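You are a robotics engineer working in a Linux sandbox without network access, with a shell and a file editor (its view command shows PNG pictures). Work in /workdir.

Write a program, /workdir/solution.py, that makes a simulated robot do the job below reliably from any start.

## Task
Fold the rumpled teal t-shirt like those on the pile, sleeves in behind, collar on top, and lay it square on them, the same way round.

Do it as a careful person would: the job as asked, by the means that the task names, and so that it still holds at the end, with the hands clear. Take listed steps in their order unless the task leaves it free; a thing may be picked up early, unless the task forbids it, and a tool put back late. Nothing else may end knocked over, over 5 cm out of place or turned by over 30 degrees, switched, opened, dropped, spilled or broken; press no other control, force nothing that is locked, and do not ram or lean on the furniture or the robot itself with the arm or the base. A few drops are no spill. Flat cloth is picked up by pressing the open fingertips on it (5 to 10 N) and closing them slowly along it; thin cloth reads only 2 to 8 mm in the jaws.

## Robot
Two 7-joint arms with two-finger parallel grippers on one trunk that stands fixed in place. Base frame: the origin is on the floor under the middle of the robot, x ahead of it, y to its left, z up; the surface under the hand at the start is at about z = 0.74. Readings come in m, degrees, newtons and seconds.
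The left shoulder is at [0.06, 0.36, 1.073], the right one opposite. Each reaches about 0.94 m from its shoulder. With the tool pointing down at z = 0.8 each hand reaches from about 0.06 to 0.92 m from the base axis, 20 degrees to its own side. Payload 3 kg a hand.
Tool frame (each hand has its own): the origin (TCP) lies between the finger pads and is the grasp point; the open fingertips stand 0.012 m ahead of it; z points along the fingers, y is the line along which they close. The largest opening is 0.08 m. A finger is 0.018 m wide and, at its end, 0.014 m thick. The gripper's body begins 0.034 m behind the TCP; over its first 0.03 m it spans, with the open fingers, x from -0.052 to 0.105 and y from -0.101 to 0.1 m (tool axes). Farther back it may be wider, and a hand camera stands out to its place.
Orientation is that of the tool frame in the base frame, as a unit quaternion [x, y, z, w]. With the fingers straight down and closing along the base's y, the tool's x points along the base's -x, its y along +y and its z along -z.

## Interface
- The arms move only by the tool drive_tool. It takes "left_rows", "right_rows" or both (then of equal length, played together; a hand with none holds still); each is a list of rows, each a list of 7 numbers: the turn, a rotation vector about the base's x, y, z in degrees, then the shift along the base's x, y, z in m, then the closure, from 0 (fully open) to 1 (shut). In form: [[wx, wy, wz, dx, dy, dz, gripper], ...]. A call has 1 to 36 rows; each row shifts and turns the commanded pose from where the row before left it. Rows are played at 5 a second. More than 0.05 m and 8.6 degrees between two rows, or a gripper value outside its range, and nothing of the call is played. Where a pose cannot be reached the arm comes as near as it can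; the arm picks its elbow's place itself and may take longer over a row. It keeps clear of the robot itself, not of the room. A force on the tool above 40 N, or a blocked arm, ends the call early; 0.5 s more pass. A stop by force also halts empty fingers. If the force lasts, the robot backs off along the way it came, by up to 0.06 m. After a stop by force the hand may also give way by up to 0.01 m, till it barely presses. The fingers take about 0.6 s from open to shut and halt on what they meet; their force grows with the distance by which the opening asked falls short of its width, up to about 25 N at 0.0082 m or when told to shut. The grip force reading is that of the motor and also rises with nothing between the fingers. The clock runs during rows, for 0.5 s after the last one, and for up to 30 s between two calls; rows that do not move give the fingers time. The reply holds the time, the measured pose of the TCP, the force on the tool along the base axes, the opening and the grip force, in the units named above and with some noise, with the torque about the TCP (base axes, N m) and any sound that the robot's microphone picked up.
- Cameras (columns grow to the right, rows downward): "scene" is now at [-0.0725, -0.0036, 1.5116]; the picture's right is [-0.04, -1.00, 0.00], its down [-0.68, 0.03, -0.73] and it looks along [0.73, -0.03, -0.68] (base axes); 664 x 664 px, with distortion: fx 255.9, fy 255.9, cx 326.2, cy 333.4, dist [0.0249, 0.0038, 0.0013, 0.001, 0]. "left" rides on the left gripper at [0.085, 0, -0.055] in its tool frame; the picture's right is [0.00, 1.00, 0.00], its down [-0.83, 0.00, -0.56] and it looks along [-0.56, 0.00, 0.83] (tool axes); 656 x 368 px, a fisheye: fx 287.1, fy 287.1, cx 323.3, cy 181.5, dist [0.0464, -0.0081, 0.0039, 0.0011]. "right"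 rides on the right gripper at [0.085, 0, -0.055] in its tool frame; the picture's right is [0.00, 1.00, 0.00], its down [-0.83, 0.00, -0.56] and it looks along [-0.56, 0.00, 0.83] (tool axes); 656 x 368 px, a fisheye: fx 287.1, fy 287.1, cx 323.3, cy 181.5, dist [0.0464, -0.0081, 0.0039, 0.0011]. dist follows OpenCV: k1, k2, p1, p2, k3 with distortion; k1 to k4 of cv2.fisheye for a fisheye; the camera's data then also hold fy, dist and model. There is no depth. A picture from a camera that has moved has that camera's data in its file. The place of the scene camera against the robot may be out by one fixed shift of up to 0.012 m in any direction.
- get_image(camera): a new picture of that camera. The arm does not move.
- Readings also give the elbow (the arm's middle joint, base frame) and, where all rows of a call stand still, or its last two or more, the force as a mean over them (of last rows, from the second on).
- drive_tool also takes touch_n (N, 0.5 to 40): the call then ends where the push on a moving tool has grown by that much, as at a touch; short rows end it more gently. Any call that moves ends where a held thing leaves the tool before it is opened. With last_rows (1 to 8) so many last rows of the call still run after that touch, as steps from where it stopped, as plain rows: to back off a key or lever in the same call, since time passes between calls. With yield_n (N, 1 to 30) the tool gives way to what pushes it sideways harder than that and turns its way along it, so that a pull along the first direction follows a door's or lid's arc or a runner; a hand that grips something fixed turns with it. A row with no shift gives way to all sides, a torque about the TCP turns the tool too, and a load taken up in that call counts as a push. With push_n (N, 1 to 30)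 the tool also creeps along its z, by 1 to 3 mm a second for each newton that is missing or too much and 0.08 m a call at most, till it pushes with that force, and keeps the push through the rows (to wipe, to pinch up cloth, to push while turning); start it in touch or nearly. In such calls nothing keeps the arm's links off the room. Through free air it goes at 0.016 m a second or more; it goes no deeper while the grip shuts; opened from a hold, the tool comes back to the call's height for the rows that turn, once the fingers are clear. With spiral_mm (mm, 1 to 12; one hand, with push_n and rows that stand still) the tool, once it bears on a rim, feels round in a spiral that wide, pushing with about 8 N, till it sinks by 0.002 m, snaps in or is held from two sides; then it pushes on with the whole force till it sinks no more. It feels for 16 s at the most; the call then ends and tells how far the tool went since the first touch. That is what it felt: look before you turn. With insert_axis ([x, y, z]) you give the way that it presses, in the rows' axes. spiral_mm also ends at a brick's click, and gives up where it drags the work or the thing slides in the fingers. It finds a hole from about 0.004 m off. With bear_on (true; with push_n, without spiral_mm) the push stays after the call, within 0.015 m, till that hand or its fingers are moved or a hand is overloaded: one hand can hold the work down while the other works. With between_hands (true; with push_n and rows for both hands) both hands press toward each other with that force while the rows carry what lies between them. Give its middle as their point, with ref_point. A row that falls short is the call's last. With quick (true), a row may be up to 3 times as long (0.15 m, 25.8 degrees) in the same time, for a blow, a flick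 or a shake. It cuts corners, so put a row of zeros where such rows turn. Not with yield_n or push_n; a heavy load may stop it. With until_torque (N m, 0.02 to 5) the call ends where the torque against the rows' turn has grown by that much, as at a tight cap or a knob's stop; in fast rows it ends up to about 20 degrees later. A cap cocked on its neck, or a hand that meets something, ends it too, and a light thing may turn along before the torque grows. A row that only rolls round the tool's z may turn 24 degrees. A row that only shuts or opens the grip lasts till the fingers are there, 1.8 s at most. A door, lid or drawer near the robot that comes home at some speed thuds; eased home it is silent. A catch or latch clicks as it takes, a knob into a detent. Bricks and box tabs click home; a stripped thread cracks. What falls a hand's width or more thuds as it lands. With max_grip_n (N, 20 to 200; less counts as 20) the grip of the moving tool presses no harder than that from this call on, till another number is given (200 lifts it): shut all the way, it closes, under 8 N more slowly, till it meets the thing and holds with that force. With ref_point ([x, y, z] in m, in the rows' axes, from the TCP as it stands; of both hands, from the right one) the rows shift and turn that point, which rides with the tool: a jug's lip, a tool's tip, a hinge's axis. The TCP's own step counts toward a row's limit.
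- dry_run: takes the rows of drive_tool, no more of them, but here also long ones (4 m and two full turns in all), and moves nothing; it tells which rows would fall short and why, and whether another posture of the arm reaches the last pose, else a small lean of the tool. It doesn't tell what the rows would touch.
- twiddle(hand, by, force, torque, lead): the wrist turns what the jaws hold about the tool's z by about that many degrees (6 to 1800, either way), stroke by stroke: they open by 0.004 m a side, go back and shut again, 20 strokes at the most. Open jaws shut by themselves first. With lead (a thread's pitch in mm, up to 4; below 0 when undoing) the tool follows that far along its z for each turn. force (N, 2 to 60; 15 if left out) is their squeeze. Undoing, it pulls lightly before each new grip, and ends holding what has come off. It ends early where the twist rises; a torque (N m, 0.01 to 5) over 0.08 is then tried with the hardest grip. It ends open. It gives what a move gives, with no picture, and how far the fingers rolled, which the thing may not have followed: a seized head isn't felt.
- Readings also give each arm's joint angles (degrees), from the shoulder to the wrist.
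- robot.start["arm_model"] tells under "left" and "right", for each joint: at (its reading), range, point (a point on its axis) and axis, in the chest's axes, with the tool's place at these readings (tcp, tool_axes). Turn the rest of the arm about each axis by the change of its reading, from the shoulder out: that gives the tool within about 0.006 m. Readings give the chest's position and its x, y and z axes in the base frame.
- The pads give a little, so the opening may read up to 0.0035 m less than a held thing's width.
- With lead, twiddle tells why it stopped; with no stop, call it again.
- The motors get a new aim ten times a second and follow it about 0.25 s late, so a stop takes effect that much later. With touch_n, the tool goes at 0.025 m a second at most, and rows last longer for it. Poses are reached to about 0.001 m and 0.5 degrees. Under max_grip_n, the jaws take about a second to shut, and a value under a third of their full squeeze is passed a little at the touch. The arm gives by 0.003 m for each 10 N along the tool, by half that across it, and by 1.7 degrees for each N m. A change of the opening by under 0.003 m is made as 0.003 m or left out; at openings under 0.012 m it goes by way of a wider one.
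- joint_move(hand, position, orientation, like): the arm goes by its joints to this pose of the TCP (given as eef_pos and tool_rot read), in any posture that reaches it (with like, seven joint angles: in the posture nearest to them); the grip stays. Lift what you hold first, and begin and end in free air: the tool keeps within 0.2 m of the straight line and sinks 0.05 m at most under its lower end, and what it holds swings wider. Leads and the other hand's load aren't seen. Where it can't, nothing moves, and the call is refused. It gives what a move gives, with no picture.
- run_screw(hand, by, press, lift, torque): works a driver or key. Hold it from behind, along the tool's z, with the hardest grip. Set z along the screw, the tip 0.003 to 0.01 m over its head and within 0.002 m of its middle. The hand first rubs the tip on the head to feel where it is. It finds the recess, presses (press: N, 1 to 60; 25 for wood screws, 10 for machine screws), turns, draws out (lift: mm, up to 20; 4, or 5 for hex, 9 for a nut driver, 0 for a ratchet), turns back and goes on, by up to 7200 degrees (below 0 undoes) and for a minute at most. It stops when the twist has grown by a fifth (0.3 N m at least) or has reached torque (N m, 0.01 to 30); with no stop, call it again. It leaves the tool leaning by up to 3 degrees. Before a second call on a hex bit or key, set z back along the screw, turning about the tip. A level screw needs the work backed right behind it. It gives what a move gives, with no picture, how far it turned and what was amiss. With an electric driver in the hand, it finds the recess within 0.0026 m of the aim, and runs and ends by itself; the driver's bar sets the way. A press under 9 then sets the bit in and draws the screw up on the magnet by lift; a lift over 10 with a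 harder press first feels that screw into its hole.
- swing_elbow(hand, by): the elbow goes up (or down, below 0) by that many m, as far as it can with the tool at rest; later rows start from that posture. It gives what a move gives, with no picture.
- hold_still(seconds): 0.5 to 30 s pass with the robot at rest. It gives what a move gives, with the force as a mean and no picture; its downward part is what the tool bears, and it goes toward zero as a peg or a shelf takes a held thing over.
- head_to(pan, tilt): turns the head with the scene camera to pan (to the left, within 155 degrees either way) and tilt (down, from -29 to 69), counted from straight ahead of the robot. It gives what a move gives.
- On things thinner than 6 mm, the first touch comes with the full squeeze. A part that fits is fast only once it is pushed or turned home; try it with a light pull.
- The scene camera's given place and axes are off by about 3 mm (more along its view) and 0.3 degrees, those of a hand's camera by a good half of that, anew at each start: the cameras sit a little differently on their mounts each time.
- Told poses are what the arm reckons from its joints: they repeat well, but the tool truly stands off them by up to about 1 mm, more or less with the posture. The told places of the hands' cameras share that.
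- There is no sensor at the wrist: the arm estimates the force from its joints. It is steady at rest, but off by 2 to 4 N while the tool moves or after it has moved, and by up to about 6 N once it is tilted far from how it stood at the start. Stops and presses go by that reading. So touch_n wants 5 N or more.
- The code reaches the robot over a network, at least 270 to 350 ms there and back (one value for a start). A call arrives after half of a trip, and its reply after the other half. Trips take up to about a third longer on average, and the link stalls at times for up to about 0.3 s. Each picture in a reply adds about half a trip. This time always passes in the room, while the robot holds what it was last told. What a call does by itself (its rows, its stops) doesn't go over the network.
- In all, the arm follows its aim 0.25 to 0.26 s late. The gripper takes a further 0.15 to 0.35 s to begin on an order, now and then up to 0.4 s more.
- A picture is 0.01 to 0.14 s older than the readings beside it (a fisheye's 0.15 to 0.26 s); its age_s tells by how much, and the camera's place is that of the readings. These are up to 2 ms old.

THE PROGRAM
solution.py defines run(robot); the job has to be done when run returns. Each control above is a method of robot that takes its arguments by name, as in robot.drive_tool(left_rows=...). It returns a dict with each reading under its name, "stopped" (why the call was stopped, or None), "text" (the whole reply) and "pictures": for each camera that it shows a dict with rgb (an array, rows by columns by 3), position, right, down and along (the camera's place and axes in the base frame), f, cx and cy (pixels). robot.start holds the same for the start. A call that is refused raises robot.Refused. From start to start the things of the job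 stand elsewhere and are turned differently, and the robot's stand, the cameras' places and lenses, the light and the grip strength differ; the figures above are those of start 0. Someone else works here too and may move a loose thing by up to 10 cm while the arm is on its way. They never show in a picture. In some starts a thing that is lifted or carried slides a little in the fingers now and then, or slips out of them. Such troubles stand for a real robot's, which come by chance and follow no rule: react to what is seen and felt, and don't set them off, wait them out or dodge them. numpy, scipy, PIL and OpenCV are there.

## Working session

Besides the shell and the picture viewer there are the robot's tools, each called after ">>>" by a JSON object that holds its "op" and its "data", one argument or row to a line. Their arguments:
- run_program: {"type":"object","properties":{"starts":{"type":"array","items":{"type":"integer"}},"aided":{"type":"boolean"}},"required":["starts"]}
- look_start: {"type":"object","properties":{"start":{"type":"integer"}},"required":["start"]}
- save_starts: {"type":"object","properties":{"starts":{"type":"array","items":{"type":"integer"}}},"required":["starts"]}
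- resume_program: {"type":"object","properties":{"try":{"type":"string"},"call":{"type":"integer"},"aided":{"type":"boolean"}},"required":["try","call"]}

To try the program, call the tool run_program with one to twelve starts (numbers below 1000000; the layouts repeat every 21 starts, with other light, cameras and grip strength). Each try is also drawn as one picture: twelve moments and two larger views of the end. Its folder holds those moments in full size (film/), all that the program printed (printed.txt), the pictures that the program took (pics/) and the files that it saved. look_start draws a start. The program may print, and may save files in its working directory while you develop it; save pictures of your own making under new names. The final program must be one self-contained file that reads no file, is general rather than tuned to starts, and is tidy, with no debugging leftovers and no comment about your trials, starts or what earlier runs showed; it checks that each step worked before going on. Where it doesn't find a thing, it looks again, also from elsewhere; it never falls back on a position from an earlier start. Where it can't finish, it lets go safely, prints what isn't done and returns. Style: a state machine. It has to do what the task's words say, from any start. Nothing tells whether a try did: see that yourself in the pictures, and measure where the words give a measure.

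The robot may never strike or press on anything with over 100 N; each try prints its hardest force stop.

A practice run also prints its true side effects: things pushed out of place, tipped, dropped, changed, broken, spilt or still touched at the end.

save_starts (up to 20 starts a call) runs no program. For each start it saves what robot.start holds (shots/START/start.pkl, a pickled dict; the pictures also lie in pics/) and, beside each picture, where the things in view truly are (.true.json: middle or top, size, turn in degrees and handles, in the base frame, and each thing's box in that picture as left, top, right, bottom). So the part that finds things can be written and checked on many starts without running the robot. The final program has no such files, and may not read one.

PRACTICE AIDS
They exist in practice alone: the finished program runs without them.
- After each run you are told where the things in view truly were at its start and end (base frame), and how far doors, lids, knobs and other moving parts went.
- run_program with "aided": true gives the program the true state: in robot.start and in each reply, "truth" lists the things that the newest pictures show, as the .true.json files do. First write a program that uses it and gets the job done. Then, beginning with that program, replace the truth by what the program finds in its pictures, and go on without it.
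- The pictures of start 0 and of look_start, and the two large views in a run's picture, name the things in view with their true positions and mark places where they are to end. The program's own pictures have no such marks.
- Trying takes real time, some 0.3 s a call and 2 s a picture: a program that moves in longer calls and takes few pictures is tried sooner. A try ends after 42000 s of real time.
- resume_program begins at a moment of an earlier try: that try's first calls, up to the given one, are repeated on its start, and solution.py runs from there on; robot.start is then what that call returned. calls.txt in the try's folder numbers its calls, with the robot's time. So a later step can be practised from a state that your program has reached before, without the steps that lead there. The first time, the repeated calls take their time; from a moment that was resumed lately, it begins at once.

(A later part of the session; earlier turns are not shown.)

```bash
cd /workdir/dev; cat e12.py; wc -l src/*.py; cat src/d_job.py
```

```text
def run(robot):
    k = lane(robot); job = DevJob(Proxy(robot)); job.survey(); arms = job.arms; PICS.clear()
    job.inspect(); job.take_tip(); h = job.lead; a = arms.aim[h]
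    end = {h: reaching(h, np.array([job.near + 0.2, job.right + 0.1]), 0.8, a[YAW])}
    arms.move({h: changed(a, up=0.08)}, raised(end, 0.33), end, *arms.releasing(end), {'right': job.resting('right')})
    def truth():
        R = robot.get_image(camera='left'); t = R['truth']; t = t['things'] if isinstance(t, dict) else t
        return [(np.array(o['centre'][:2]) - job.home.centre, o['yaw'] + 90, o.get('tilt')) for o in t if 'folded' in o['name']]
    def back(lean, feel, off, steps):
        pile, home, goal = job.pile, job.home, job.home.centre
        def beside(centre, box, gap, z, step):
            return {'left': pose(centre - (pile.width / 2 + gap) * box.across, z, bearing(box.axis) - home.flare - 90, lean * box.across, WIDE_OPEN), 'step': step}
        slip = PILE_SLIP * (goal - pile.centre) * [1, 0]; start, end = pile.centre - slip - [off, 0], goal - [off, 0]; low = 0.759; gap = 0.014
        while stretch('left', beside(start, pile, gap + 0.016, 0.86, 0.04)['left']) > FULL_STRETCH - 0.004: lean -= 2
        arms.travel(beside(start, pile, gap + 0.02, 0.89, 0.049)); arms.move(beside(start, pile, gap + 0.016, 0.86, 0.04), beside(start, pile, gap + 0.016, 0.765, 0.025))
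        if feel is not None:
            arms.play(arms.plan([beside(start, pile, gap + 0.016, 0.745, 0.004)]), touch_n=6); low = arms.aim['left'][Z] + feel
        log('VARIANT', lean, feel, off, 'low', low)
        legs = [beside(start, pile, gap + 0.016, low, 0.025), beside(start, pile, gap - 0.006, low, 0.006), beside(end, home, gap, low, 0.018)]
        why = None
        if steps:
            tr = arms.plan(legs)['left']
            for i in range(0, len(tr) - 1, 3):
                why = arms.play({'left': tr[i:i + 4]}); log('     F', np.array(arms.reading['left_ft_force']), np.array(arms.reading['left_torque']), arms.reading['left_eef_pos'][2])
                if why: break
        else: why = arms.play(arms.plan(legs))
        a = arms.aim['left']; arms.move({'left': changed(a, (0, -0.02)), 'step': 0.01}, {'left': changed(a, (0, -0.02), 0.11)})
        job.locate_pile(a[XY] + [0, 0.11]); log('RESULT', lean, feel, off, 'STOP' if why else 'fine', truth())
    V = [(40, None, 0, False), (40, 0.002, 0, False), (28, 0.002, 0.015, False), (20, None, 0.015, False), (40, None, 0, True), (20, 0.002, 0.015, False)]
    for i in range(4):
        try:
            job.push_pile(job.dock); log('FETCHED', truth())
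            back(*V[(i + k) % 6])
            for _ in range(3):
                if length(job.pile.centre - job.home.centre) > 0.04: back(16, None, 0, False)
        except Exception as e: log('EXC', traceback.format_exc()); break
   48 src/a_base.py
  301 src/b_vision.py
  254 src/c_arms.py
  759 src/d_job.py
   54 src/z_dev.py
 1416 total
# ---------------------------------------------------------------- the job

CUFF_HOLD = np.array([0.233, 0.122])
HEM_HOLD = np.array([0.142, 0.420])
LONG_HOLD = 0.42
HANG_SPAN = 0.295
ROUGH_SLOPE = 40
ROUGH_DRIFT = 0.06
ROUGH_INSET = 0.014
PINCH_TILTS = (0, 10, 19, -14, -27)
TIP_OPENING = 0.04
SIDE_OPENING = 0.035
HEM_OPENING = 0.035
PACKET_OPENING = 0.06
PACKET_THICKNESS = 0.005

# How far a crease forms short of the middle of the way that the held edge travels.
SLEEVE_CREASE_LOSS = {'left': 0.002, 'right': 0.014}
HEM_CREASE_LOSS = 0.012
NEAR_CREASE_LOSS = 0.019
HALF_CREASE_LOSS = 0.03

# A folded shirt grows a little as it hangs, and its hem has to stay hidden behind the front.
WIDTH_GROWTH = 0.009
LENGTH_GROWTH = 0.022
HEM_NARROWER = 0.008
FOLD_SPRING = 0.02

HALF_ARCH = 0.15
PACKET_LEAN = 8
PACKET_DRAG = 0.005
PILE_SLIP = 0.27
PILE_HOME = 0.025
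PATIENCE = 600
TIME_LIMIT = 1000
MOST_SETBACKS = 12


def arch(start, end, z_start, z_end, height):
    """Places (xy, z) over which a held edge is turned from start to end."""
    return [(start + share * (end - start), z_start + share * (z_end - z_start) + rise * height)
            for share, rise in ((0.15, 0.5), (0.5, 1.0), (0.8, 0.5), (1.0, 0.0))]


def raised(poses, height):
    return {hand: changed(p, up=height) for hand, p in poses.items()}


def apart(poses, height):
    """Higher, upright poses in which both hands can turn freely: the one that is across goes back toward its side."""
    middle = (poses['left'][1] + poses['right'][1]) / 2
    return {hand: reaching(hand, p[XY] + [0, SIDE[hand] * (0.18 if SIDE[hand] * middle < 0 else 0.06)], p[Z] + height,
                           p[YAW], opening=p[OPENING]) for hand, p in poses.items() if hand in HANDS}


def on_fold(middle, z, facing, span, ahead=0, opening=0.0, dodge=0):
    """Both hands on an edge that runs across the bearing it faces. They lean toward each other, the nearer more.

    With dodge, the nearer hand also leans out of the way of the other arm."""
    poses = {}
    for hand in HANDS:
        outward = SIDE[hand] * left_of(unit(facing))
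        lean = (ahead - dodge * (outward[0] < -0.7)) * unit(facing) - (20 - 10 * outward[0]) * outward
        poses[hand] = reaching(hand, middle + span / 2 * outward, z, facing - 90 * SIDE[hand], lean, opening)
    return poses


class Job:
    """A state machine: each state is a method that returns the next one."""

    def __init__(self, robot):
        self.robot, self.arms = robot, Arms(robot)
        self.near = self.right = None
        self.home = self.pile = self.pile_top = self.pile_print = None
        self.pushed = False
        self.shirt = self.box = self.side = self.crease = None
        self.sides = []
        self.stage = 'loose'
        self.lead = self.span = self.sleeve_hand = self.rough = self.collar_way = None
        self.drawn = False
        self.trailed = self.passes = self.misses = self.lays = self.returns = self.setbacks = 0
        self.lay_error = np.zeros(2)
        self.ending, self.undone = False, []

    def run(self):
        state = self.survey
        while state:
            self.note('state', state.__name__)
            try:
                state = state()
            except (Interrupted, self.robot.Refused) as why:
                print(f'Setback: {why}')
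                self.note('interrupted', why)
                state = self.recover
        print('Not done: ' + '; '.join(self.undone) + '.' if self.undone else 'The shirt lies folded on the pile.')

    def note(self, *words):
        pass

    # ---- places

    @property
    def left(self):
        """The left end of the free part of the mat."""
        return self.pile.corners()[:, 1].min()

    @property
    def middle(self):
        return (self.left + self.right) / 2

    @property
    def width(self):
        """The width to which the shirt is folded."""
        return self.home.width - WIDTH_GROWTH

    @property
    def parking(self):
        """Where the fold of the finished shirt waits while the pile is fetched."""
        return np.array([self.near + 0.02, max(self.right + 0.13, -0.15)])

    @property
    def dock(self):
        """Where both hands reach the pile, and a push on its side can bring it."""
        y = self.parking[1] + 0.3
        return np.array([max(self.near + 0.1, 0.665, self.home.centre[0] - 0.32 * (self.home.centre[1] - y)), y])

    def resting(self, hand):
        y = self.home.centre[1] - 0.155 if hand == 'left' else -0.34
        return pose((self.near - 0.02, y), 1.0, -SIDE[hand] * 50, opening=WIDE_OPEN)

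    def aside(self):
        """A pose of the right hand that hides nothing on the mat."""
        return changed(self.resting('right'), (-0.08, -0.18))

    def looking(self, y):
        return pose((self.near + 0.11, y), 1.1, 0, (-8, 0), WIDE_OPEN)

    def on_mat(self, point, inward):
        """A point to pinch, moved into the cloth until there is table under it."""
        for _ in range(10):
            if point[0] > self.near - 0.004 and point[1] > self.right + 0.004:
                break
            point = point + 0.005 * inward
        return point

    def clear_of_pile(self, p):
        body = p[:3] + rotation(p).apply([[x, y, -0.034] for x, y in ((0.105, 0), (0, 0.1), (0, -0.1))])
        return not ((self.pile.overhang(body[:, XY]) < 0.003) & (body[:, Z] < self.pile_top + 0.006)).any()

    def above_pile(self, p):
        while not self.clear_of_pile(p):
            p = changed(p, up=0.004)
        return p

    # ---- looking

    def picture(self, camera):
        return self.robot.get_image(camera=camera)['pictures'][camera]

    def free_cloth(self, picture, z):
        """The largest piece of cloth beside the pile, or None."""
        view = TopView(picture, z)
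        top = self.pile_top + 0.02 * (self.stage == 'laid')
        free = ~view.shadow(self.pile.corners(0.012), top) & (GRID[..., 1] > self.right - 0.03)
        return next(iter(view.cloths(free)), None)

    def look_at_pile(self, centre):
        look = {'left': pose(centre - [0.01, 0.03], 1.05, 0, (-8, 0), WIDE_OPEN)}
        self.arms.travel(look | ({'right': self.resting('right')} if self.home else {}), {})
        return self.picture('left')

    def take_pile(self, box, picture):
        """Takes an oblong for the pile if it shows a print. A pile that someone else has moved has a new home."""
        mark = TopView(picture, self.pile_top - 0.01).print_near(box.centre, 0.1)
        if mark is not None:
            if not self.home or (not self.pushed and length(box.centre - self.pile.centre) > 0.02):
                self.home = box
            self.pile, self.pile_print = box, mark
            self.note('pile', box.centre, bearing(box.axis), box.widths, box.length, 'print', mark, self.pile_top)
        return mark is not None

    def locate_pile(self, place):
        """Measures the pile anew, looking from where it should be and then from above itself."""
        for _ in range(3):
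            picture = self.look_at_pile(place)
            view = TopView(picture, self.pile_top + (0.004 if self.stage == 'laid' else -0.018))
            boxes = [Oblong(cloth, self.pile.axis) for cloth in view.cloths() if 0.025 < cloth.area < 0.06]
            box = max((box for box in boxes if box.fill > 0.8), key=lambda box: box.centre[1], default=None)
            if box and length(box.centre - place) < 0.07 and self.take_pile(box, picture):
                return
            place = box.centre if box else (place + self.dock) / 2
        raise Interrupted('the pile is not in view')

    def within(self, *misses):
        """Whether each (miss, limit) holds. The limits widen once there is no time for another attempt."""
        slack = 2 if self.arms.reading['time'] > PATIENCE else 1
        return all(np.abs(miss).max() < slack * limit for miss, limit in misses)

    def one_side_is_folded(self):
        """Whether the near half lies flat, back up, and the far side's crease runs straight beside the neck."""
        for side in self.sides:
            if side.frame.out[0] > -0.8 or self.shirt.shows_print:
                continue
            misfit, frame = WHOLE_SIDE.refit(self.shirt, side.frame)
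            out, down = frame.to_shirt(self.shirt.points).T
            line, wavy = edge_line(down, out, 0.05, 0.39, -1)
            at_collar, at_hem = -np.polyval(line, [0.05, 0.39]) - self.width / 2
            self.note('one side', 'misfit', misfit, 'crease', at_collar, at_hem, 'wavy', wavy, 'hem', frame.to_shirt(side.hem), 'cuff', frame.to_shirt(side.cuff), 'origin', frame.origin, bearing(frame.down))
            if self.within((misfit, 0.008), (at_collar, 0.022), (at_hem, 0.045), (wavy, 0.02),
                           (frame.to_shirt(side.hem)[1] - HEM[1], 0.028)):
                ends = frame.to_table([[np.polyval(line, v), v] for v in (0.0, HEM[1])])
                along = towards(*ends)
                self.side = side
                self.crease = Frame(ends[0], along, left_of(along) * np.sign(left_of(along) @ frame.out))
                return True
        return False

    def measure_shirt(self, axis):
        self.box = box = Oblong(self.shirt, axis)
        self.note('box', 'foot', box.foot, bearing(box.axis), 'widths', box.widths, 'length', box.length, 'wavy', box.wavy, 'skew', box.skew, 'fill', box.fill, 'notch', box.notch)
        return box

    def strip_is_neat(self):
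        box = self.measure_shirt(np.array([0, self.collar_way]))
        return self.within((box.widths - self.width, 0.028), (box.length - HEM[1], 0.03), (box.wavy, 0.016))

    def packet_is_neat(self):
        box = self.measure_shirt(self.box.axis)
        return self.within((box.widths - self.width, 0.035), (box.length + LENGTH_GROWTH - self.home.length, 0.028),
                           (box.wavy, 0.018))

    def front_is_neat(self):
        """Whether the shirt is of the pile's size, with straight edges and its print in the middle."""
        box = self.measure_shirt(self.home.axis)
        mark = self.shirt.view.print_near(box.centre, 0.06)
        self.note('mark', None if mark is None else box.local(mark))
        return mark is not None and self.within(
            (box.widths - self.home.widths, 0.025), (box.length - self.home.length, 0.024), (box.wavy, 0.015),
            (box.skew, 8), (box.local(mark)[1], 0.02))

    # ---- handling

    def pinch_options(self, hand, point, pleat, opening, tilts=PINCH_TILTS):
        """(cost, pose) of the ways to pinch at a point, with the pleat running along a bearing."""
        ahead = heading(hand, point)
        options = []
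        for yaw in wrap(pleat) + np.arange(-390, 391, 15):
            if -190 < SIDE[hand] * (yaw - ahead) < 100:
                for tilt in tilts:
                    p = pose(point, TOUCH_Z, yaw, tilt * unit(yaw), opening)
                    if stretch(hand, p) < FULL_STRETCH and self.clear_of_pile(p):
                        askew = abs(wrap(2 * (yaw - pleat))) / 2
                        options.append((askew + 0.25 * abs(yaw - ahead + 40 * SIDE[hand]) + 0.3 * abs(tilt), p))
        return sorted(options, key=lambda option: option[0])

    def pair_options(self, targets):
        """(cost, poses) of the ways in which both hands pinch their (point, pleat), the cheapest first."""
        left, right = (self.pinch_options(hand, *targets[hand], SIDE_OPENING)[:30] for hand in HANDS)
        options = []
        for left_cost, left_pose in left:
            for right_cost, right_pose in right:
                poses = {'left': left_pose, 'right': right_pose}
                gap = clearance(poses)
                if gap > 0.14:
                    options.append((left_cost + right_cost + 600 * max(0, 0.22 - gap), poses))
        return sorted(options, key=lambda option: option[0])

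    def side_targets(self, side):
        """Where to pinch the sleeve and the hem of one side, and how the pleats shall run."""
        down = towards(side.frame.to_table(ARMPIT), side.hem)
        corners = ((side.cuff, 0.018, -side.frame.out),
< truncated lines 314-539 >
...clearance({lead: aim[lead], free: p}) > 0.2]
            self.note('length', length(point - end))
            poses = next(({free: p} for p in options[:4] if self.get_ready({free: p})), None)
            if poses is None:
                break
            self.arms.move(raised(poses, 0.072), raised(poses, 0.022))
            if self.arms.pinch([free]):
                self.lead, self.span = free, length(point - end)
                return self.spread if self.span > LONG_HOLD or self.trailed >= 4 else self.trail
            self.arms.move(*self.arms.releasing({free: aim[free]}), look, {})
        return self.recover

    def spread(self):
        """Stretches the shirt between both hands and draws it over the table's edge onto the mat."""
        y, gap, far = max(0.02, self.right + 0.27), self.near - 0.08, min(self.near + 0.305, 0.832)

        def both(x, z, span, yaw):
            return {hand: reaching(hand, (x, y + SIDE[hand] * span / 2), z, -SIDE[hand] * yaw) for hand in HANDS}

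        self.arms.move(raised(self.arms.aim, 0.1))
        legs = [both(gap + 0.16, 1.12, self.span - 0.02, 70), both(gap, 1.14, self.span - 0.02, 70)]
        self.arms.arrange_elbows(*legs, both(gap, 0.8, self.span + 0.04, 70), both(far, 0.785, self.span + 0.04, 40))
        self.arms.move(*legs)
        self.arms.play(self.arms.plan([both(gap, 1.14, self.span + 0.08, 70) | {'step': 0.005}]), touch_n=5)
        span = self.arms.aim['left'][1] - self.arms.aim['right'][1] - 0.01
        self.note('span', self.span, span)
        slack = both(far, 0.772, span - 0.03, 40)
        self.arms.move(both(gap - 0.04, 0.85, span, 70), both(self.near - 0.02, 0.79, span, 70),
                       both(self.near + 0.2, 0.785, span, 60), both(far, 0.785, span, 40), slack,
                       *self.arms.releasing(slack))
        self.stage = 'spread'
        return self.inspect

    def take_side(self):
        """Pinches a sleeve and the hem's corner below it."""
        options = []
        for side in self.sides:
            cuff, hem = self.side_targets(side)
            for hand in HANDS:
                crossed = -300 * SIDE[hand] * (cuff[0][1] - hem[0][1])
                for cost, poses in self.pair_options({hand: cuff, OTHER[hand]: hem})[:40]:
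                    camera_inside = unit(poses[OTHER[hand]][YAW]) @ (hem[0] - cuff[0]) > 0
                    options.append((cost + crossed + 30 * camera_inside, hand, self.is_rough(side), poses))
        for cost, self.sleeve_hand, self.rough, poses in sorted(options, key=lambda option: option[0])[:12]:
            self.note('try', cost, self.sleeve_hand, self.rough, poses['left'], poses['right'], clearance(poses))
            if self.get_ready(poses):
                self.grab(poses)
                self.passes += 1
                return self.fold_far_side
        return self.take_tip

    def fold_far_side(self):
        """Draws the shirt flat onto the mat by one side, and turns that side over.

        A doubled hem hangs lowest at first, so that it drops open."""
        aim, sleeve, hem = self.arms.aim, self.sleeve_hand, OTHER[self.sleeve_hand]
        yaws = {}
        for hand in HANDS:
            twist = aim[hand][YAW] - bearing(aim[OTHER[hand]][XY] - aim[hand][XY])
            yaws[hand] = -SIDE[hand] * (90 if abs(wrap(twist)) < 120 else -70)
        y = max(0.02, self.right + 0.29) if sleeve == 'right' else 0.02
        gap, centre = self.near - 0.1, max(self.near + 0.225, 0.76)
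        crease = centre + self.width / 2 + SLEEVE_CREASE_LOSS[sleeve]
        hem_crease = centre + self.width / 2 + HEM_CREASE_LOSS - HEM_NARROWER
        lead = CUFF_HOLD[0] - HEM_HOLD[0]
        level = min(HANG_SPAN, length(aim[sleeve][XY] - aim[hem][XY]) - 0.005) if self.rough else HANG_SPAN
        hanging, dip = 0.93 * np.hypot(level, lead) * unit(ROUGH_SLOPE) if self.rough else (level, lead)
        drift = ROUGH_DRIFT * self.rough * SIDE[hem]

        def both(hem_x, hem_z, sleeve_x, sleeve_z, lean=0, span=level, shift=0.0):
            return {hand: reaching(hand, (x, y + shift + SIDE[hand] * span / 2), z, yaws[hand], (lean, 0))
                    for hand, x, z in ((hem, hem_x, hem_z), (sleeve, sleeve_x, sleeve_z))}

        hang = [both(self.near + 0.05, 1.22 - dip, self.near + 0.05, 1.22, span=hanging, shift=drift / 2),
                both(gap, 1.26 - dip, gap, 1.26, span=hanging, shift=drift)]
        draw = [both(gap - 0.02, 0.86, gap - 0.02, 0.86 + (dip + lead) / 2, span=(hanging + level) / 2, shift=drift),
                both(self.near - 0.01, 0.8, self.near + 0.075, 0.85, shift=drift),
                both(centre + 0.01, 0.8, centre + 0.09, 0.84),
                both(centre + 0.115, 0.82, centre + 0.12, 0.945) | {'step': 0.035}]
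        self.arms.move(raised(aim, 0.08))
        self.arms.arrange_elbows(*hang, *draw)
        self.arms.move(*hang)
        self.note('hang')
        self.arms.move(*draw)
        seen = self.free_cloth(self.picture('scene'), TABLE_Z + 0.005)
        face_up = seen is not None and seen.shows_print
        self.note('face up', face_up, 'yaws', yaws, 'sleeve', sleeve)
        end = both(2 * hem_crease - centre - HEM_HOLD[0], 0.768, 2 * crease - centre - CUFF_HOLD[0], 0.768, 14)
        self.arms.move(both(hem_crease - 0.006, 0.8, crease - 0.015, 0.875, 14) | {'step': 0.03},
                       end | {'step': 0.03}, *self.arms.releasing(end, shift=(-0.01, 0)))
        self.stage = 'loose' if face_up or self.rough else 'one side'
        return self.inspect

    def fold_near_side(self):
        """Draws the shirt to the near edge of the mat and turns its near side over."""
        self.collar_way = way = -np.sign(self.crease.down[1])
        sleeve = 'left' if way > 0 else 'right'
        targets = dict(zip((sleeve, OTHER[sleeve]), self.side_targets(self.side)))
        hem_y = min(-0.13, self.left - 0.04 - HEM[1]) if way > 0 else max(0.2, self.right + 0.03 + HEM[1])
        far_x = max(self.near - 0.006, 0.545) + self.width
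        goal = Frame(np.array([far_x, hem_y + way * HEM[1]]), np.array([0, -way]), np.array([-1, 0]))
        places = {}
        for hand, (point, _) in targets.items():
            held = self.crease.to_shirt(point)
            flap = held[0] - self.width - NEAR_CREASE_LOSS + (0 if hand == sleeve else 2 * HEM_NARROWER)
            start, end = goal.to_table(held), goal.to_table(held - [2 * flap, 0])
            places[hand] = [(point - [0.008, 0], 0.763), (start, 0.765)] + arch(start, end, 0.76, 0.772, 0.85 * flap)
            self.note(hand, 'held', held, 'flap', flap)
        for _, poses in self.pair_options(targets)[:8]:
            legs = [{hand: self.above_pile(reaching(hand, *places[hand][i], poses[hand][YAW])) for hand in HANDS}
                    | {'step': step} for i, step in enumerate((0.01, 0.035, 0.04, 0.04, 0.04, 0.04))]
            self.note('try', poses['left'], poses['right'], clearance(poses))
            if self.get_ready(poses, legs):
                self.grab(poses)
                self.arms.move(*legs, *self.arms.releasing({hand: legs[-1][hand] for hand in HANDS}, shift=(0.01, 0)))
                self.stage = 'strip'
                return self.inspect
        return self.take_side

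    def fold_in_half(self):
        """Carries both corners of the hem over to the collar, first drawing the strip back to make room."""
        box, facing = self.box, bearing(self.box.axis)
        span, opening = max(box.widths[0] - 0.036, 0.125), HEM_OPENING + 0.008 * self.misses
        hold = box.foot + (opening / 2 - 0.004) * box.axis
        travel = 2 * (box.length - self.home.length + LENGTH_GROWTH - HALF_CREASE_LOSS) - (opening - SIDE_OPENING)
        start = hold - max(travel - 0.11 - abs(hold[1]), 0.01) * box.axis
        grip = on_fold(hold, TOUCH_Z, facing, span, opening=opening)
        places = [(hold, 0.785), (start, 0.795)] + arch(start, start + travel * box.axis, 0.775, 0.79, HALF_ARCH)
        steps = (0.015, 0.02, 0.025, 0.04, 0.04, 0.03)
        for dodge in (10, 16, 22):
            poses = [on_fold(xy, z, facing, span, dodge=share * dodge)
                     for (xy, z), share in zip(places, (0, 0, 0, 0.4, 1, 1))]
            poses = [{hand: self.above_pile(p) for hand, p in pair.items()} for pair in poses]
            legs = [pair | {'step': step} for pair, step in zip(poses, steps)]
            legs += self.arms.releasing(poses[-1], shift=0.01 * box.axis)
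            legs += [apart(legs[-1], 0.06)]
            self.note('half', dodge, grip['left'], grip['right'], 'start', start, 'travel', travel, poses[-1]['left'], poses[-1]['right'])
            before = self.approach(grip, legs)
            if before:
                self.grab(grip, 0.03, before)
                self.arms.move(*legs)
                self.stage = 'packet'
                return self.inspect
        return self.take_tip

    def turn_over(self):
        """Lays the folded shirt down front up, the same way round as the pile, on the right of the mat."""
        if self.carry(bearing(-self.box.axis), TABLE_Z, self.parking, self.home.axis, TABLE_Z, 'turned'):
            return self.inspect
        return self.take_tip

    def fetch_pile(self):
        """Slides the pile to where both hands reach it."""
        self.locate_pile(self.pile.centre)
        self.push_pile(self.dock)
        if abs(self.pile.centre[1] - self.dock[1]) >= 0.04:
            raise Interrupted('the pile did not follow the hand')
        self.lays, self.returns, self.lay_error = 0, 0, np.zeros(2)
        return self.inspect

    def lay_on_pile(self):
        """Lays the folded shirt on the pile, from the mat or once more from the pile itself."""
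        pile = self.pile
        foot = pile.foot + (pile.length - self.box.length) / 2 * pile.axis - self.lay_error
        floor = self.pile_top - 0.01 if self.stage == 'laid' else TABLE_Z
        self.lays += 1
        if not self.carry(bearing(self.box.axis), floor, foot, pile.axis, self.pile_top, 'laid'):
            self.misses += 1
            raise Interrupted('the pile is out of reach')
        return self.check_lay

    def check_lay(self):
        """Makes sure that the shirt lies neatly on top of the pile and flush with its edges."""
        pile = self.pile
        close = self.look_at_pile(pile.centre)
        self.arms.travel({'right': self.looking(self.parking[1] - 0.04)}, {})
        overview = self.picture('right')
        height = print_height([overview, close], pile.centre)
        self.note('height', height)
        if height is not None and -0.004 < height - self.pile_top < 0.04:
            view = TopView(close, height - 0.004)
            self.shirt = min(view.cloths(), key=lambda cloth: length(cloth.centre - pile.centre))
            neat, overhang = self.front_is_neat(), pile.overhang(self.shirt.outline).max()
            offset = view.print_near(pile.centre, 0.2) - self.pile_print
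            flush = overhang < 0.015 and np.abs(offset).max() < 0.025
            self.note('lay', 'neat', neat, 'overhang', overhang, 'print', offset, 'centre', pile.local(self.box.centre), 'ext', pile.local(self.shirt.outline).min(0), pile.local(self.shirt.outline).max(0))
            if neat and flush:
                return self.conclude()
            if neat and self.lays < 3:
                self.lay_error += 0.7 * (self.box.centre - pile.centre)
                return self.lay_on_pile
            if self.arms.reading['time'] > PATIENCE:
                return self.conclude('the shirt lies on the pile, but not squarely')
        self.shirt = self.free_cloth(overview, TABLE_Z + 0.02)
        return self.clear_pile

    def clear_pile(self):
        """Lifts a shirt that has not come to lie neatly on the pile, so that it is folded anew."""
        grips = [{'left': pose(self.pile.centre, self.pile_top + 0.005, -40, opening=PACKET_OPENING)}]
        if self.shirt:
            point = self.shirt.points[np.argmax(self.shirt.depth(self.shirt.points))]
            hands = HANDS if point[1] > 0 else HANDS[::-1]
            grips[:0] = [{hand: p} for hand in hands for _, p in self.pinch_options(hand, point, 0, 0.05)[:1]]
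        (hand, p), = grips[0].items()
        self.arms.travel({other: self.resting(other) for other in HANDS})
        self.arms.arrange_elbows(grips[0])
        self.grab(grips[0], 0.06)
        self.arms.move({hand: reaching(hand, p[XY], 1.2, p[YAW])})
        return self.recover

    def return_pile(self):
        """Slides the pile back to where it stood."""
        if self.pile_print is None:
            self.locate_pile(self.pile.centre)
        way = self.home.centre - self.pile.centre
        if length(way) > PILE_HOME and abs(way[1]) > 0.5 * abs(way[0]) and self.returns < 3:
            self.returns += 1
            self.push_pile(self.home.centre)
            return self.return_pile
        self.note('returned', way, bearing(self.pile.axis) - bearing(self.home.axis))
        if length(way) > 0.045:
            self.undone.append('the pile is not back in its place')
        self.pushed = False
        return self.finish if self.ending else self.inspect

    def recover(self):
        """Puts down over the mat whatever is held, opens the hands and goes on from a new look."""
        self.setbacks += 1
        if self.setbacks > MOST_SETBACKS + 4:
            self.undone.append('the arms could not be brought to rest')
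            return None
        arms = self.arms
        holding = arms.holding()
        if any(arms.aim[hand][0] < self.near + 0.1 or arms.aim[hand][Z] > 0.85 for hand in holding):
            place = np.array([self.near + 0.22, self.parking[1] if self.pushed else self.middle])
            shift = place - np.mean([arms.aim[hand][XY] for hand in holding], 0)
            places = {hand: arms.aim[hand][XY] + shift for hand in holding}
            for z in (1.0, 0.82):
                arms.play(arms.plan([{hand: reaching(hand, places[hand], z, arms.aim[hand][YAW]) if hand in holding
                                      else self.resting(hand) for hand in HANDS}]))
        low = {hand: arms.aim[hand] for hand in HANDS if arms.aim[hand][Z] < 0.9 or arms.holds(hand)}
        if low:
            arms.play(arms.plan(arms.releasing(low)))
        if clearance(arms.aim) < 0.2:
            arms.play(arms.plan([apart(arms.aim, 0.05)]))
        if self.pushed and self.setbacks > MOST_SETBACKS + 2:
            self.pushed = False
            return self.conclude('the pile is not back in its place')
        if self.ending:
            return self.conclude()
        if self.setbacks > MOST_SETBACKS:
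            return self.conclude('the shirt is not folded and on the pile after many setbacks')
        return self.inspect if self.pile else self.survey

    def finish(self):
        """Takes the open hands clear of the table."""
        if self.home:
            self.arms.travel({hand: self.resting(hand) for hand in HANDS})
        return None


def run(robot):
    Job(robot).run()
```

```bash
cd /workdir/dev; sed -n 255,490p src/d_job.py
```

```text
    def pair_options(self, targets):
        """(cost, poses) of the ways in which both hands pinch their (point, pleat), the cheapest first."""
        left, right = (self.pinch_options(hand, *targets[hand], SIDE_OPENING)[:30] for hand in HANDS)
        options = []
        for left_cost, left_pose in left:
            for right_cost, right_pose in right:
                poses = {'left': left_pose, 'right': right_pose}
                gap = clearance(poses)
                if gap > 0.14:
                    options.append((left_cost + right_cost + 600 * max(0, 0.22 - gap), poses))
        return sorted(options, key=lambda option: option[0])

    def side_targets(self, side):
        """Where to pinch the sleeve and the hem of one side, and how the pleats shall run."""
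        down = towards(side.frame.to_table(ARMPIT), side.hem)
        corners = ((side.cuff, 0.018, -side.frame.out),
                   (side.hem, ROUGH_INSET if self.is_rough(side) else 0.02, self.shirt.inward(side.hem)))
        return [(self.on_mat(corner + inset * inward, inward), bearing(down)) for corner, inset, inward in corners]

    def is_rough(self, side):
        """Whether the hem's corner of a side lies doubled, so that the shirt cannot come out smooth from it."""
        return self.stage == 'spread' or not side.whole

    def get_ready(self, poses, onward=(), before=()):
        """Sets the elbows for a pinch and what follows it, and tells whether all of that is in reach."""
        legs = [*before, raised(poses, 0.07), poses, *onward]
        self.arms.arrange_elbows(*legs)
        return self.arms.can_reach(*legs)

    def approach(self, poses, onward):
        """The legs that bring both hands safely before a pinch and what follows it; None if out of reach."""
        for detour in ([], [{hand: self.resting(hand) for hand in HANDS}]):
            before = [*detour, apart(poses, 0.12)]
            if self.get_ready(poses, onward, before):
                return before
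        return None

    def grab(self, poses, height=0.022, before=(), least=THINNEST):
        """Brings the hands over the poses and pinches there. From then on the shirt counts as loose."""
        self.arms.move(*before, raised(poses, height + 0.05), raised(poses, height))
        if not self.arms.pinch(list(poses), min(p[Z] for p in poses.values()), least):
            self.misses += 1
            self.arms.move(*self.arms.releasing({hand: self.arms.aim[hand] for hand in poses}))
            raise Interrupted('the fingers missed the cloth')
        self.stage, self.misses = 'loose', 0

    def carry(self, facing, floor, foot, axis, level, stage):
        """Lifts the folded shirt by the ends of its fold from the height floor, and lays it front up on level.

        Its front faces the bearing facing once it hangs. Tells whether that was in reach."""
        box, opening = self.box, min(PACKET_OPENING + 0.01 * self.misses, WIDE_OPEN)
        inset = opening / 2 - 0.006
        hold, end = box.foot + inset * box.axis, foot + (inset + FOLD_SPRING) * axis
        span, drop = max(box.widths[0] - 0.036, 0.125), box.length - 0.015
        goal = facing + wrap(bearing(axis) - facing)
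        high = max(floor, level) + drop + 0.025
        over = hold + 0.06 * box.axis
        turn = [on_fold(over, high, step, span)
                for step in np.linspace(facing, goal, int(abs(goal - facing) / 25) + 2)[1:]]
        for drag in PACKET_DRAG - np.arange(4) * 0.01:
            first = on_fold(end + (drop + drag) * axis, level + drop + 0.025, goal, span, PACKET_LEAN)
            if all(stretch(hand, p) < FULL_STRETCH - 0.006 for hand, p in first.items()):
                break
        turn += [first | {'step': 0.03}]
        last = on_fold(end, level + 0.03, goal, span, PACKET_LEAN)
        lay = [{'rows': 2}, on_fold(end + 0.03 * axis, level + 0.04, goal, span, PACKET_LEAN) | {'step': 0.03},
               last | {'step': 0.015}]
        for dodge in (0, 6, 11):
            grip = on_fold(hold, floor + 0.015, facing, span, opening=opening, dodge=dodge)
            lift = [on_fold(hold, floor + 0.045, facing, span, dodge=dodge) | {'step': 0.015},
                    on_fold(over, high, facing, span) | {'step': 0.035}]
            self.note('carry', dodge, grip['left'], grip['right'], turn[-1]['left'], turn[-1]['right'], 'foot', foot)
            before = self.approach(grip, lift + turn + lay)
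            if before:
                break
        else:
            return False
        self.grab(grip, 0.035, before, PACKET_THICKNESS)
        self.stage = stage
        self.arms.move(*lift)
        self.note('lifted')
        self.arms.move(*turn)
        self.note('over')
        release = self.arms.releasing(last, shift=-0.01 * axis)
        self.arms.move(*lay, *release, apart(release[-1], 0.05))
        return True

    def push_pile(self, goal):
        """Slides the pile to a place with the open fingers of the left hand against its side, and measures it."""
        pile, side, low = self.pile, np.sign(self.pile.centre[1] - goal[1]), TOUCH_Z + 0.004
        slip = PILE_SLIP * (goal - pile.centre) * [1, 0]
        start, end, gap, leans = ((pile.centre, goal + slip, 0.011, [10]) if side > 0 else
                                  (pile.centre - slip, goal, 0.014, [40, 34, 28]))

        def beside(centre, box, gap, z, step):
            xy = centre + side * (pile.width / 2 + gap) * box.across
            yaw = bearing(box.axis) + side * self.home.flare - 90
            return {'left': pose(xy, z, yaw, lean * box.across, WIDE_OPEN), 'step': step}

        for lean in leans:
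            legs = [beside(start, pile, gap + 0.016, 0.86, 0.04), beside(start, pile, gap + 0.016, low, 0.025),
                    beside(start, pile, gap - 0.006, low, 0.006), beside(end, self.home, gap, low, 0.018),
                    beside(end, self.home, gap + 0.02, low, 0.01), beside(end, self.home, gap + 0.02, 0.87, 0.04)]
            if all(stretch('left', leg['left']) < FULL_STRETCH - 0.004 for leg in legs):
                break
        self.note('push', side, lean, start, goal)
        self.arms.travel(beside(start, pile, -0.12 if side > 0 else gap + 0.02, 0.89, 0.049)
                         | {'right': self.resting('right')})
        self.arms.arrange_elbows(*legs, tight=side > 0)
        self.pushed, self.pile_print = True, None
        self.arms.move(*legs)
        self.locate_pile(goal)

    def conclude(self, shortfall=None):
        """The state with which the work is wound up."""
        self.ending = True
        if shortfall:
            self.undone.append(shortfall)
        return self.return_pile if self.pushed else self.finish

    # ---- states

    def survey(self):
        """Finds the pile, the shirt and the edges of the mat."""
        for x, y in ((0.64, 0.08), (0.6, 0.18), (0.6, -0.05)):
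            self.arms.travel({'left': pose((x, y), 1.1, 0, (-8, 0), WIDE_OPEN),
                              'right': pose((0.5, -0.35), 1.02, 50, opening=WIDE_OPEN)}, {})
            overview = self.picture('left')
            cloths = [cloth for cloth in TopView(overview, TABLE_Z + 0.02).cloths() if cloth.area > 0.02]
            stack = find_stack(cloths)
            if stack is None or len(cloths) < 2:
                continue
            edges = find_mat(TopView(overview, TABLE_Z), next(cloth for cloth in cloths if cloth is not stack))
            if edges is None:
                continue
            self.near, self.right = edges
            self.arms.elbow_limit['left'] = stack.centre[1] - 0.055
            close = self.look_at_pile(stack.centre)
            height = print_height([overview, close], stack.centre)
            if height is None:
                continue
            self.pile_top = height + 0.01
            stack = find_stack([cloth for cloth in TopView(close, self.pile_top - 0.018).cloths()
                                if length(cloth.centre - stack.centre) < 0.15])
            if stack and self.take_pile(as_folded_shirt(stack), close):
                self.note('mat', edges)
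                return self.inspect
        return self.conclude('the shirt and its pile were not found')

    def inspect(self):
        """Looks at the shirt from above with the hands out of the way, and checks that the pile is where it was."""
        if self.stage == 'laid':
            return self.check_lay
        if self.pile_print is None:
            self.locate_pile(self.pile.centre)
        z = TABLE_Z + {'strip': 0.008, 'packet': 0.012, 'turned': 0.008}.get(self.stage, 0.005)
        right = self.aside() if self.stage in ('strip', 'packet') else self.resting('right')
        looks = [('left', {'left': self.looking(max(self.middle, 0.0)), 'right': right}),
                 ('right', {'left': self.resting('left'), 'right': self.looking(self.parking[1])})]
        for hand, poses in looks[::-1] if self.stage == 'turned' else looks:
            self.arms.travel(poses, {})
            picture = self.picture(hand)
            if hand == 'left' and TopView(picture, self.pile_top - 0.01).print_near(self.pile_print, 0.015) is None:
                self.locate_pile(self.pile.centre)
                continue
            self.shirt = self.free_cloth(picture, z)
            if self.shirt:
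                return self.choose
        raise Interrupted('the shirt is not in view')

    def choose(self):
        """Goes on with the next step if the last one came out well, else opens the shirt out again."""
        if self.arms.reading['time'] > TIME_LIMIT:
            return self.conclude('the shirt could not be folded in time')
        if self.misses > 2:
            self.stage = 'loose'
        self.note('stage', self.stage, 'area', self.shirt.area, 'print', self.shirt.shows_print)
        if self.stage == 'turned' and self.front_is_neat():
            return self.lay_on_pile if abs(self.pile.centre[1] - self.dock[1]) < 0.04 else self.fetch_pile
        if self.pushed:
            self.stage = 'loose'
            return self.return_pile
        if self.stage == 'packet' and self.packet_is_neat():
            return self.turn_over
        if self.stage == 'strip' and self.strip_is_neat():
            return self.fold_in_half
        self.sides = find_sides(self.shirt)
        if not self.sides and self.stage == 'spread':
            self.sides = side_of_triangle(self.shirt)
        self.note('sides', [(s.cuff, s.hem, s.whole) for s in self.sides])
        if self.stage == 'one side' and self.one_side_is_folded():
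            return self.fold_near_side
        return self.take_side if self.sides and self.passes < 7 and self.misses < 3 else self.take_tip

    def take_tip(self):
        """Picks the shirt up by the part that sticks out most, with the right hand if that reaches it."""
        outline = self.shirt.outline
        tips = outline[np.argsort(-np.linalg.norm(outline - self.shirt.centre, axis=1))[::15]]
        for tip in tips[min(self.misses, len(tips) - 1):]:
            inward = self.shirt.inward(tip)
            point = self.on_mat(tip + 0.018 * inward, inward)
            for hand in ('right', 'left'):
                for _, p in self.pinch_options(hand, point, bearing(inward), 0.05)[:2]:
                    before = [{'left': self.resting('left'), 'right': changed(p, up=0.22)}] if hand == 'right' else []
                    if self.get_ready({hand: p}, before=before):
                        self.grab({hand: p}, 0.035, before)
                        self.lead, self.trailed, self.passes = hand, 0, 0
                        self.drawn = hand == 'left' and not self.drawn
                        return self.draw_nearer if self.drawn else self.trail
        return self.conclude('the shirt is out of reach')

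    def draw_nearer(self):
        """Draws the held tip to where the right hand reaches it."""
        aim = self.arms.aim['left']
        end = {'left': reaching('left', np.array([self.near + 0.19, self.middle - 0.13]), 0.775, aim[YAW])}
        self.arms.move({'left': changed(aim, up=0.04)}, raised(end, 0.03), end, *self.arms.releasing(end))
        return self.inspect

    def trail(self):
        """Hangs the shirt from one hand, trails it over the mat and takes its far tip with the other."""
        lead, free, aim = self.lead, OTHER[self.lead], self.arms.aim
        side, yaw = SIDE[lead], -SIDE[lead] * 60
        start = np.array([self.near + 0.06, self.middle - 0.19 * side])
        end = np.array([min(self.near + 0.3, 0.85), self.middle + 0.26 * side])
        look = {free: self.looking(self.middle - 0.12 * side)}
        release = self.arms.releasing({free: aim[free]}) if aim[free][Z] < 0.9 else [{}]
        self.arms.move(*release[:-1], release[-1] | {lead: changed(aim[lead], up=0.09), 'step': 0.04})
        legs = [{lead: changed(aim[lead], up=0.1), free: self.resting(free)},
                {lead: reaching(lead, start, 1.25, yaw), free: changed(self.resting(free), (-0.08, 0))},
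                {lead: reaching(lead, start + 0.75 * (end - start), 0.84, yaw)},
                {lead: reaching(lead, end, 0.8, yaw), free: self.resting(free)}, look, {}]
        self.arms.travel(*legs)
        self.trailed += 1
        for _ in range(3):
            shirt = self.free_cloth(self.picture(free), TABLE_Z + 0.005)
```

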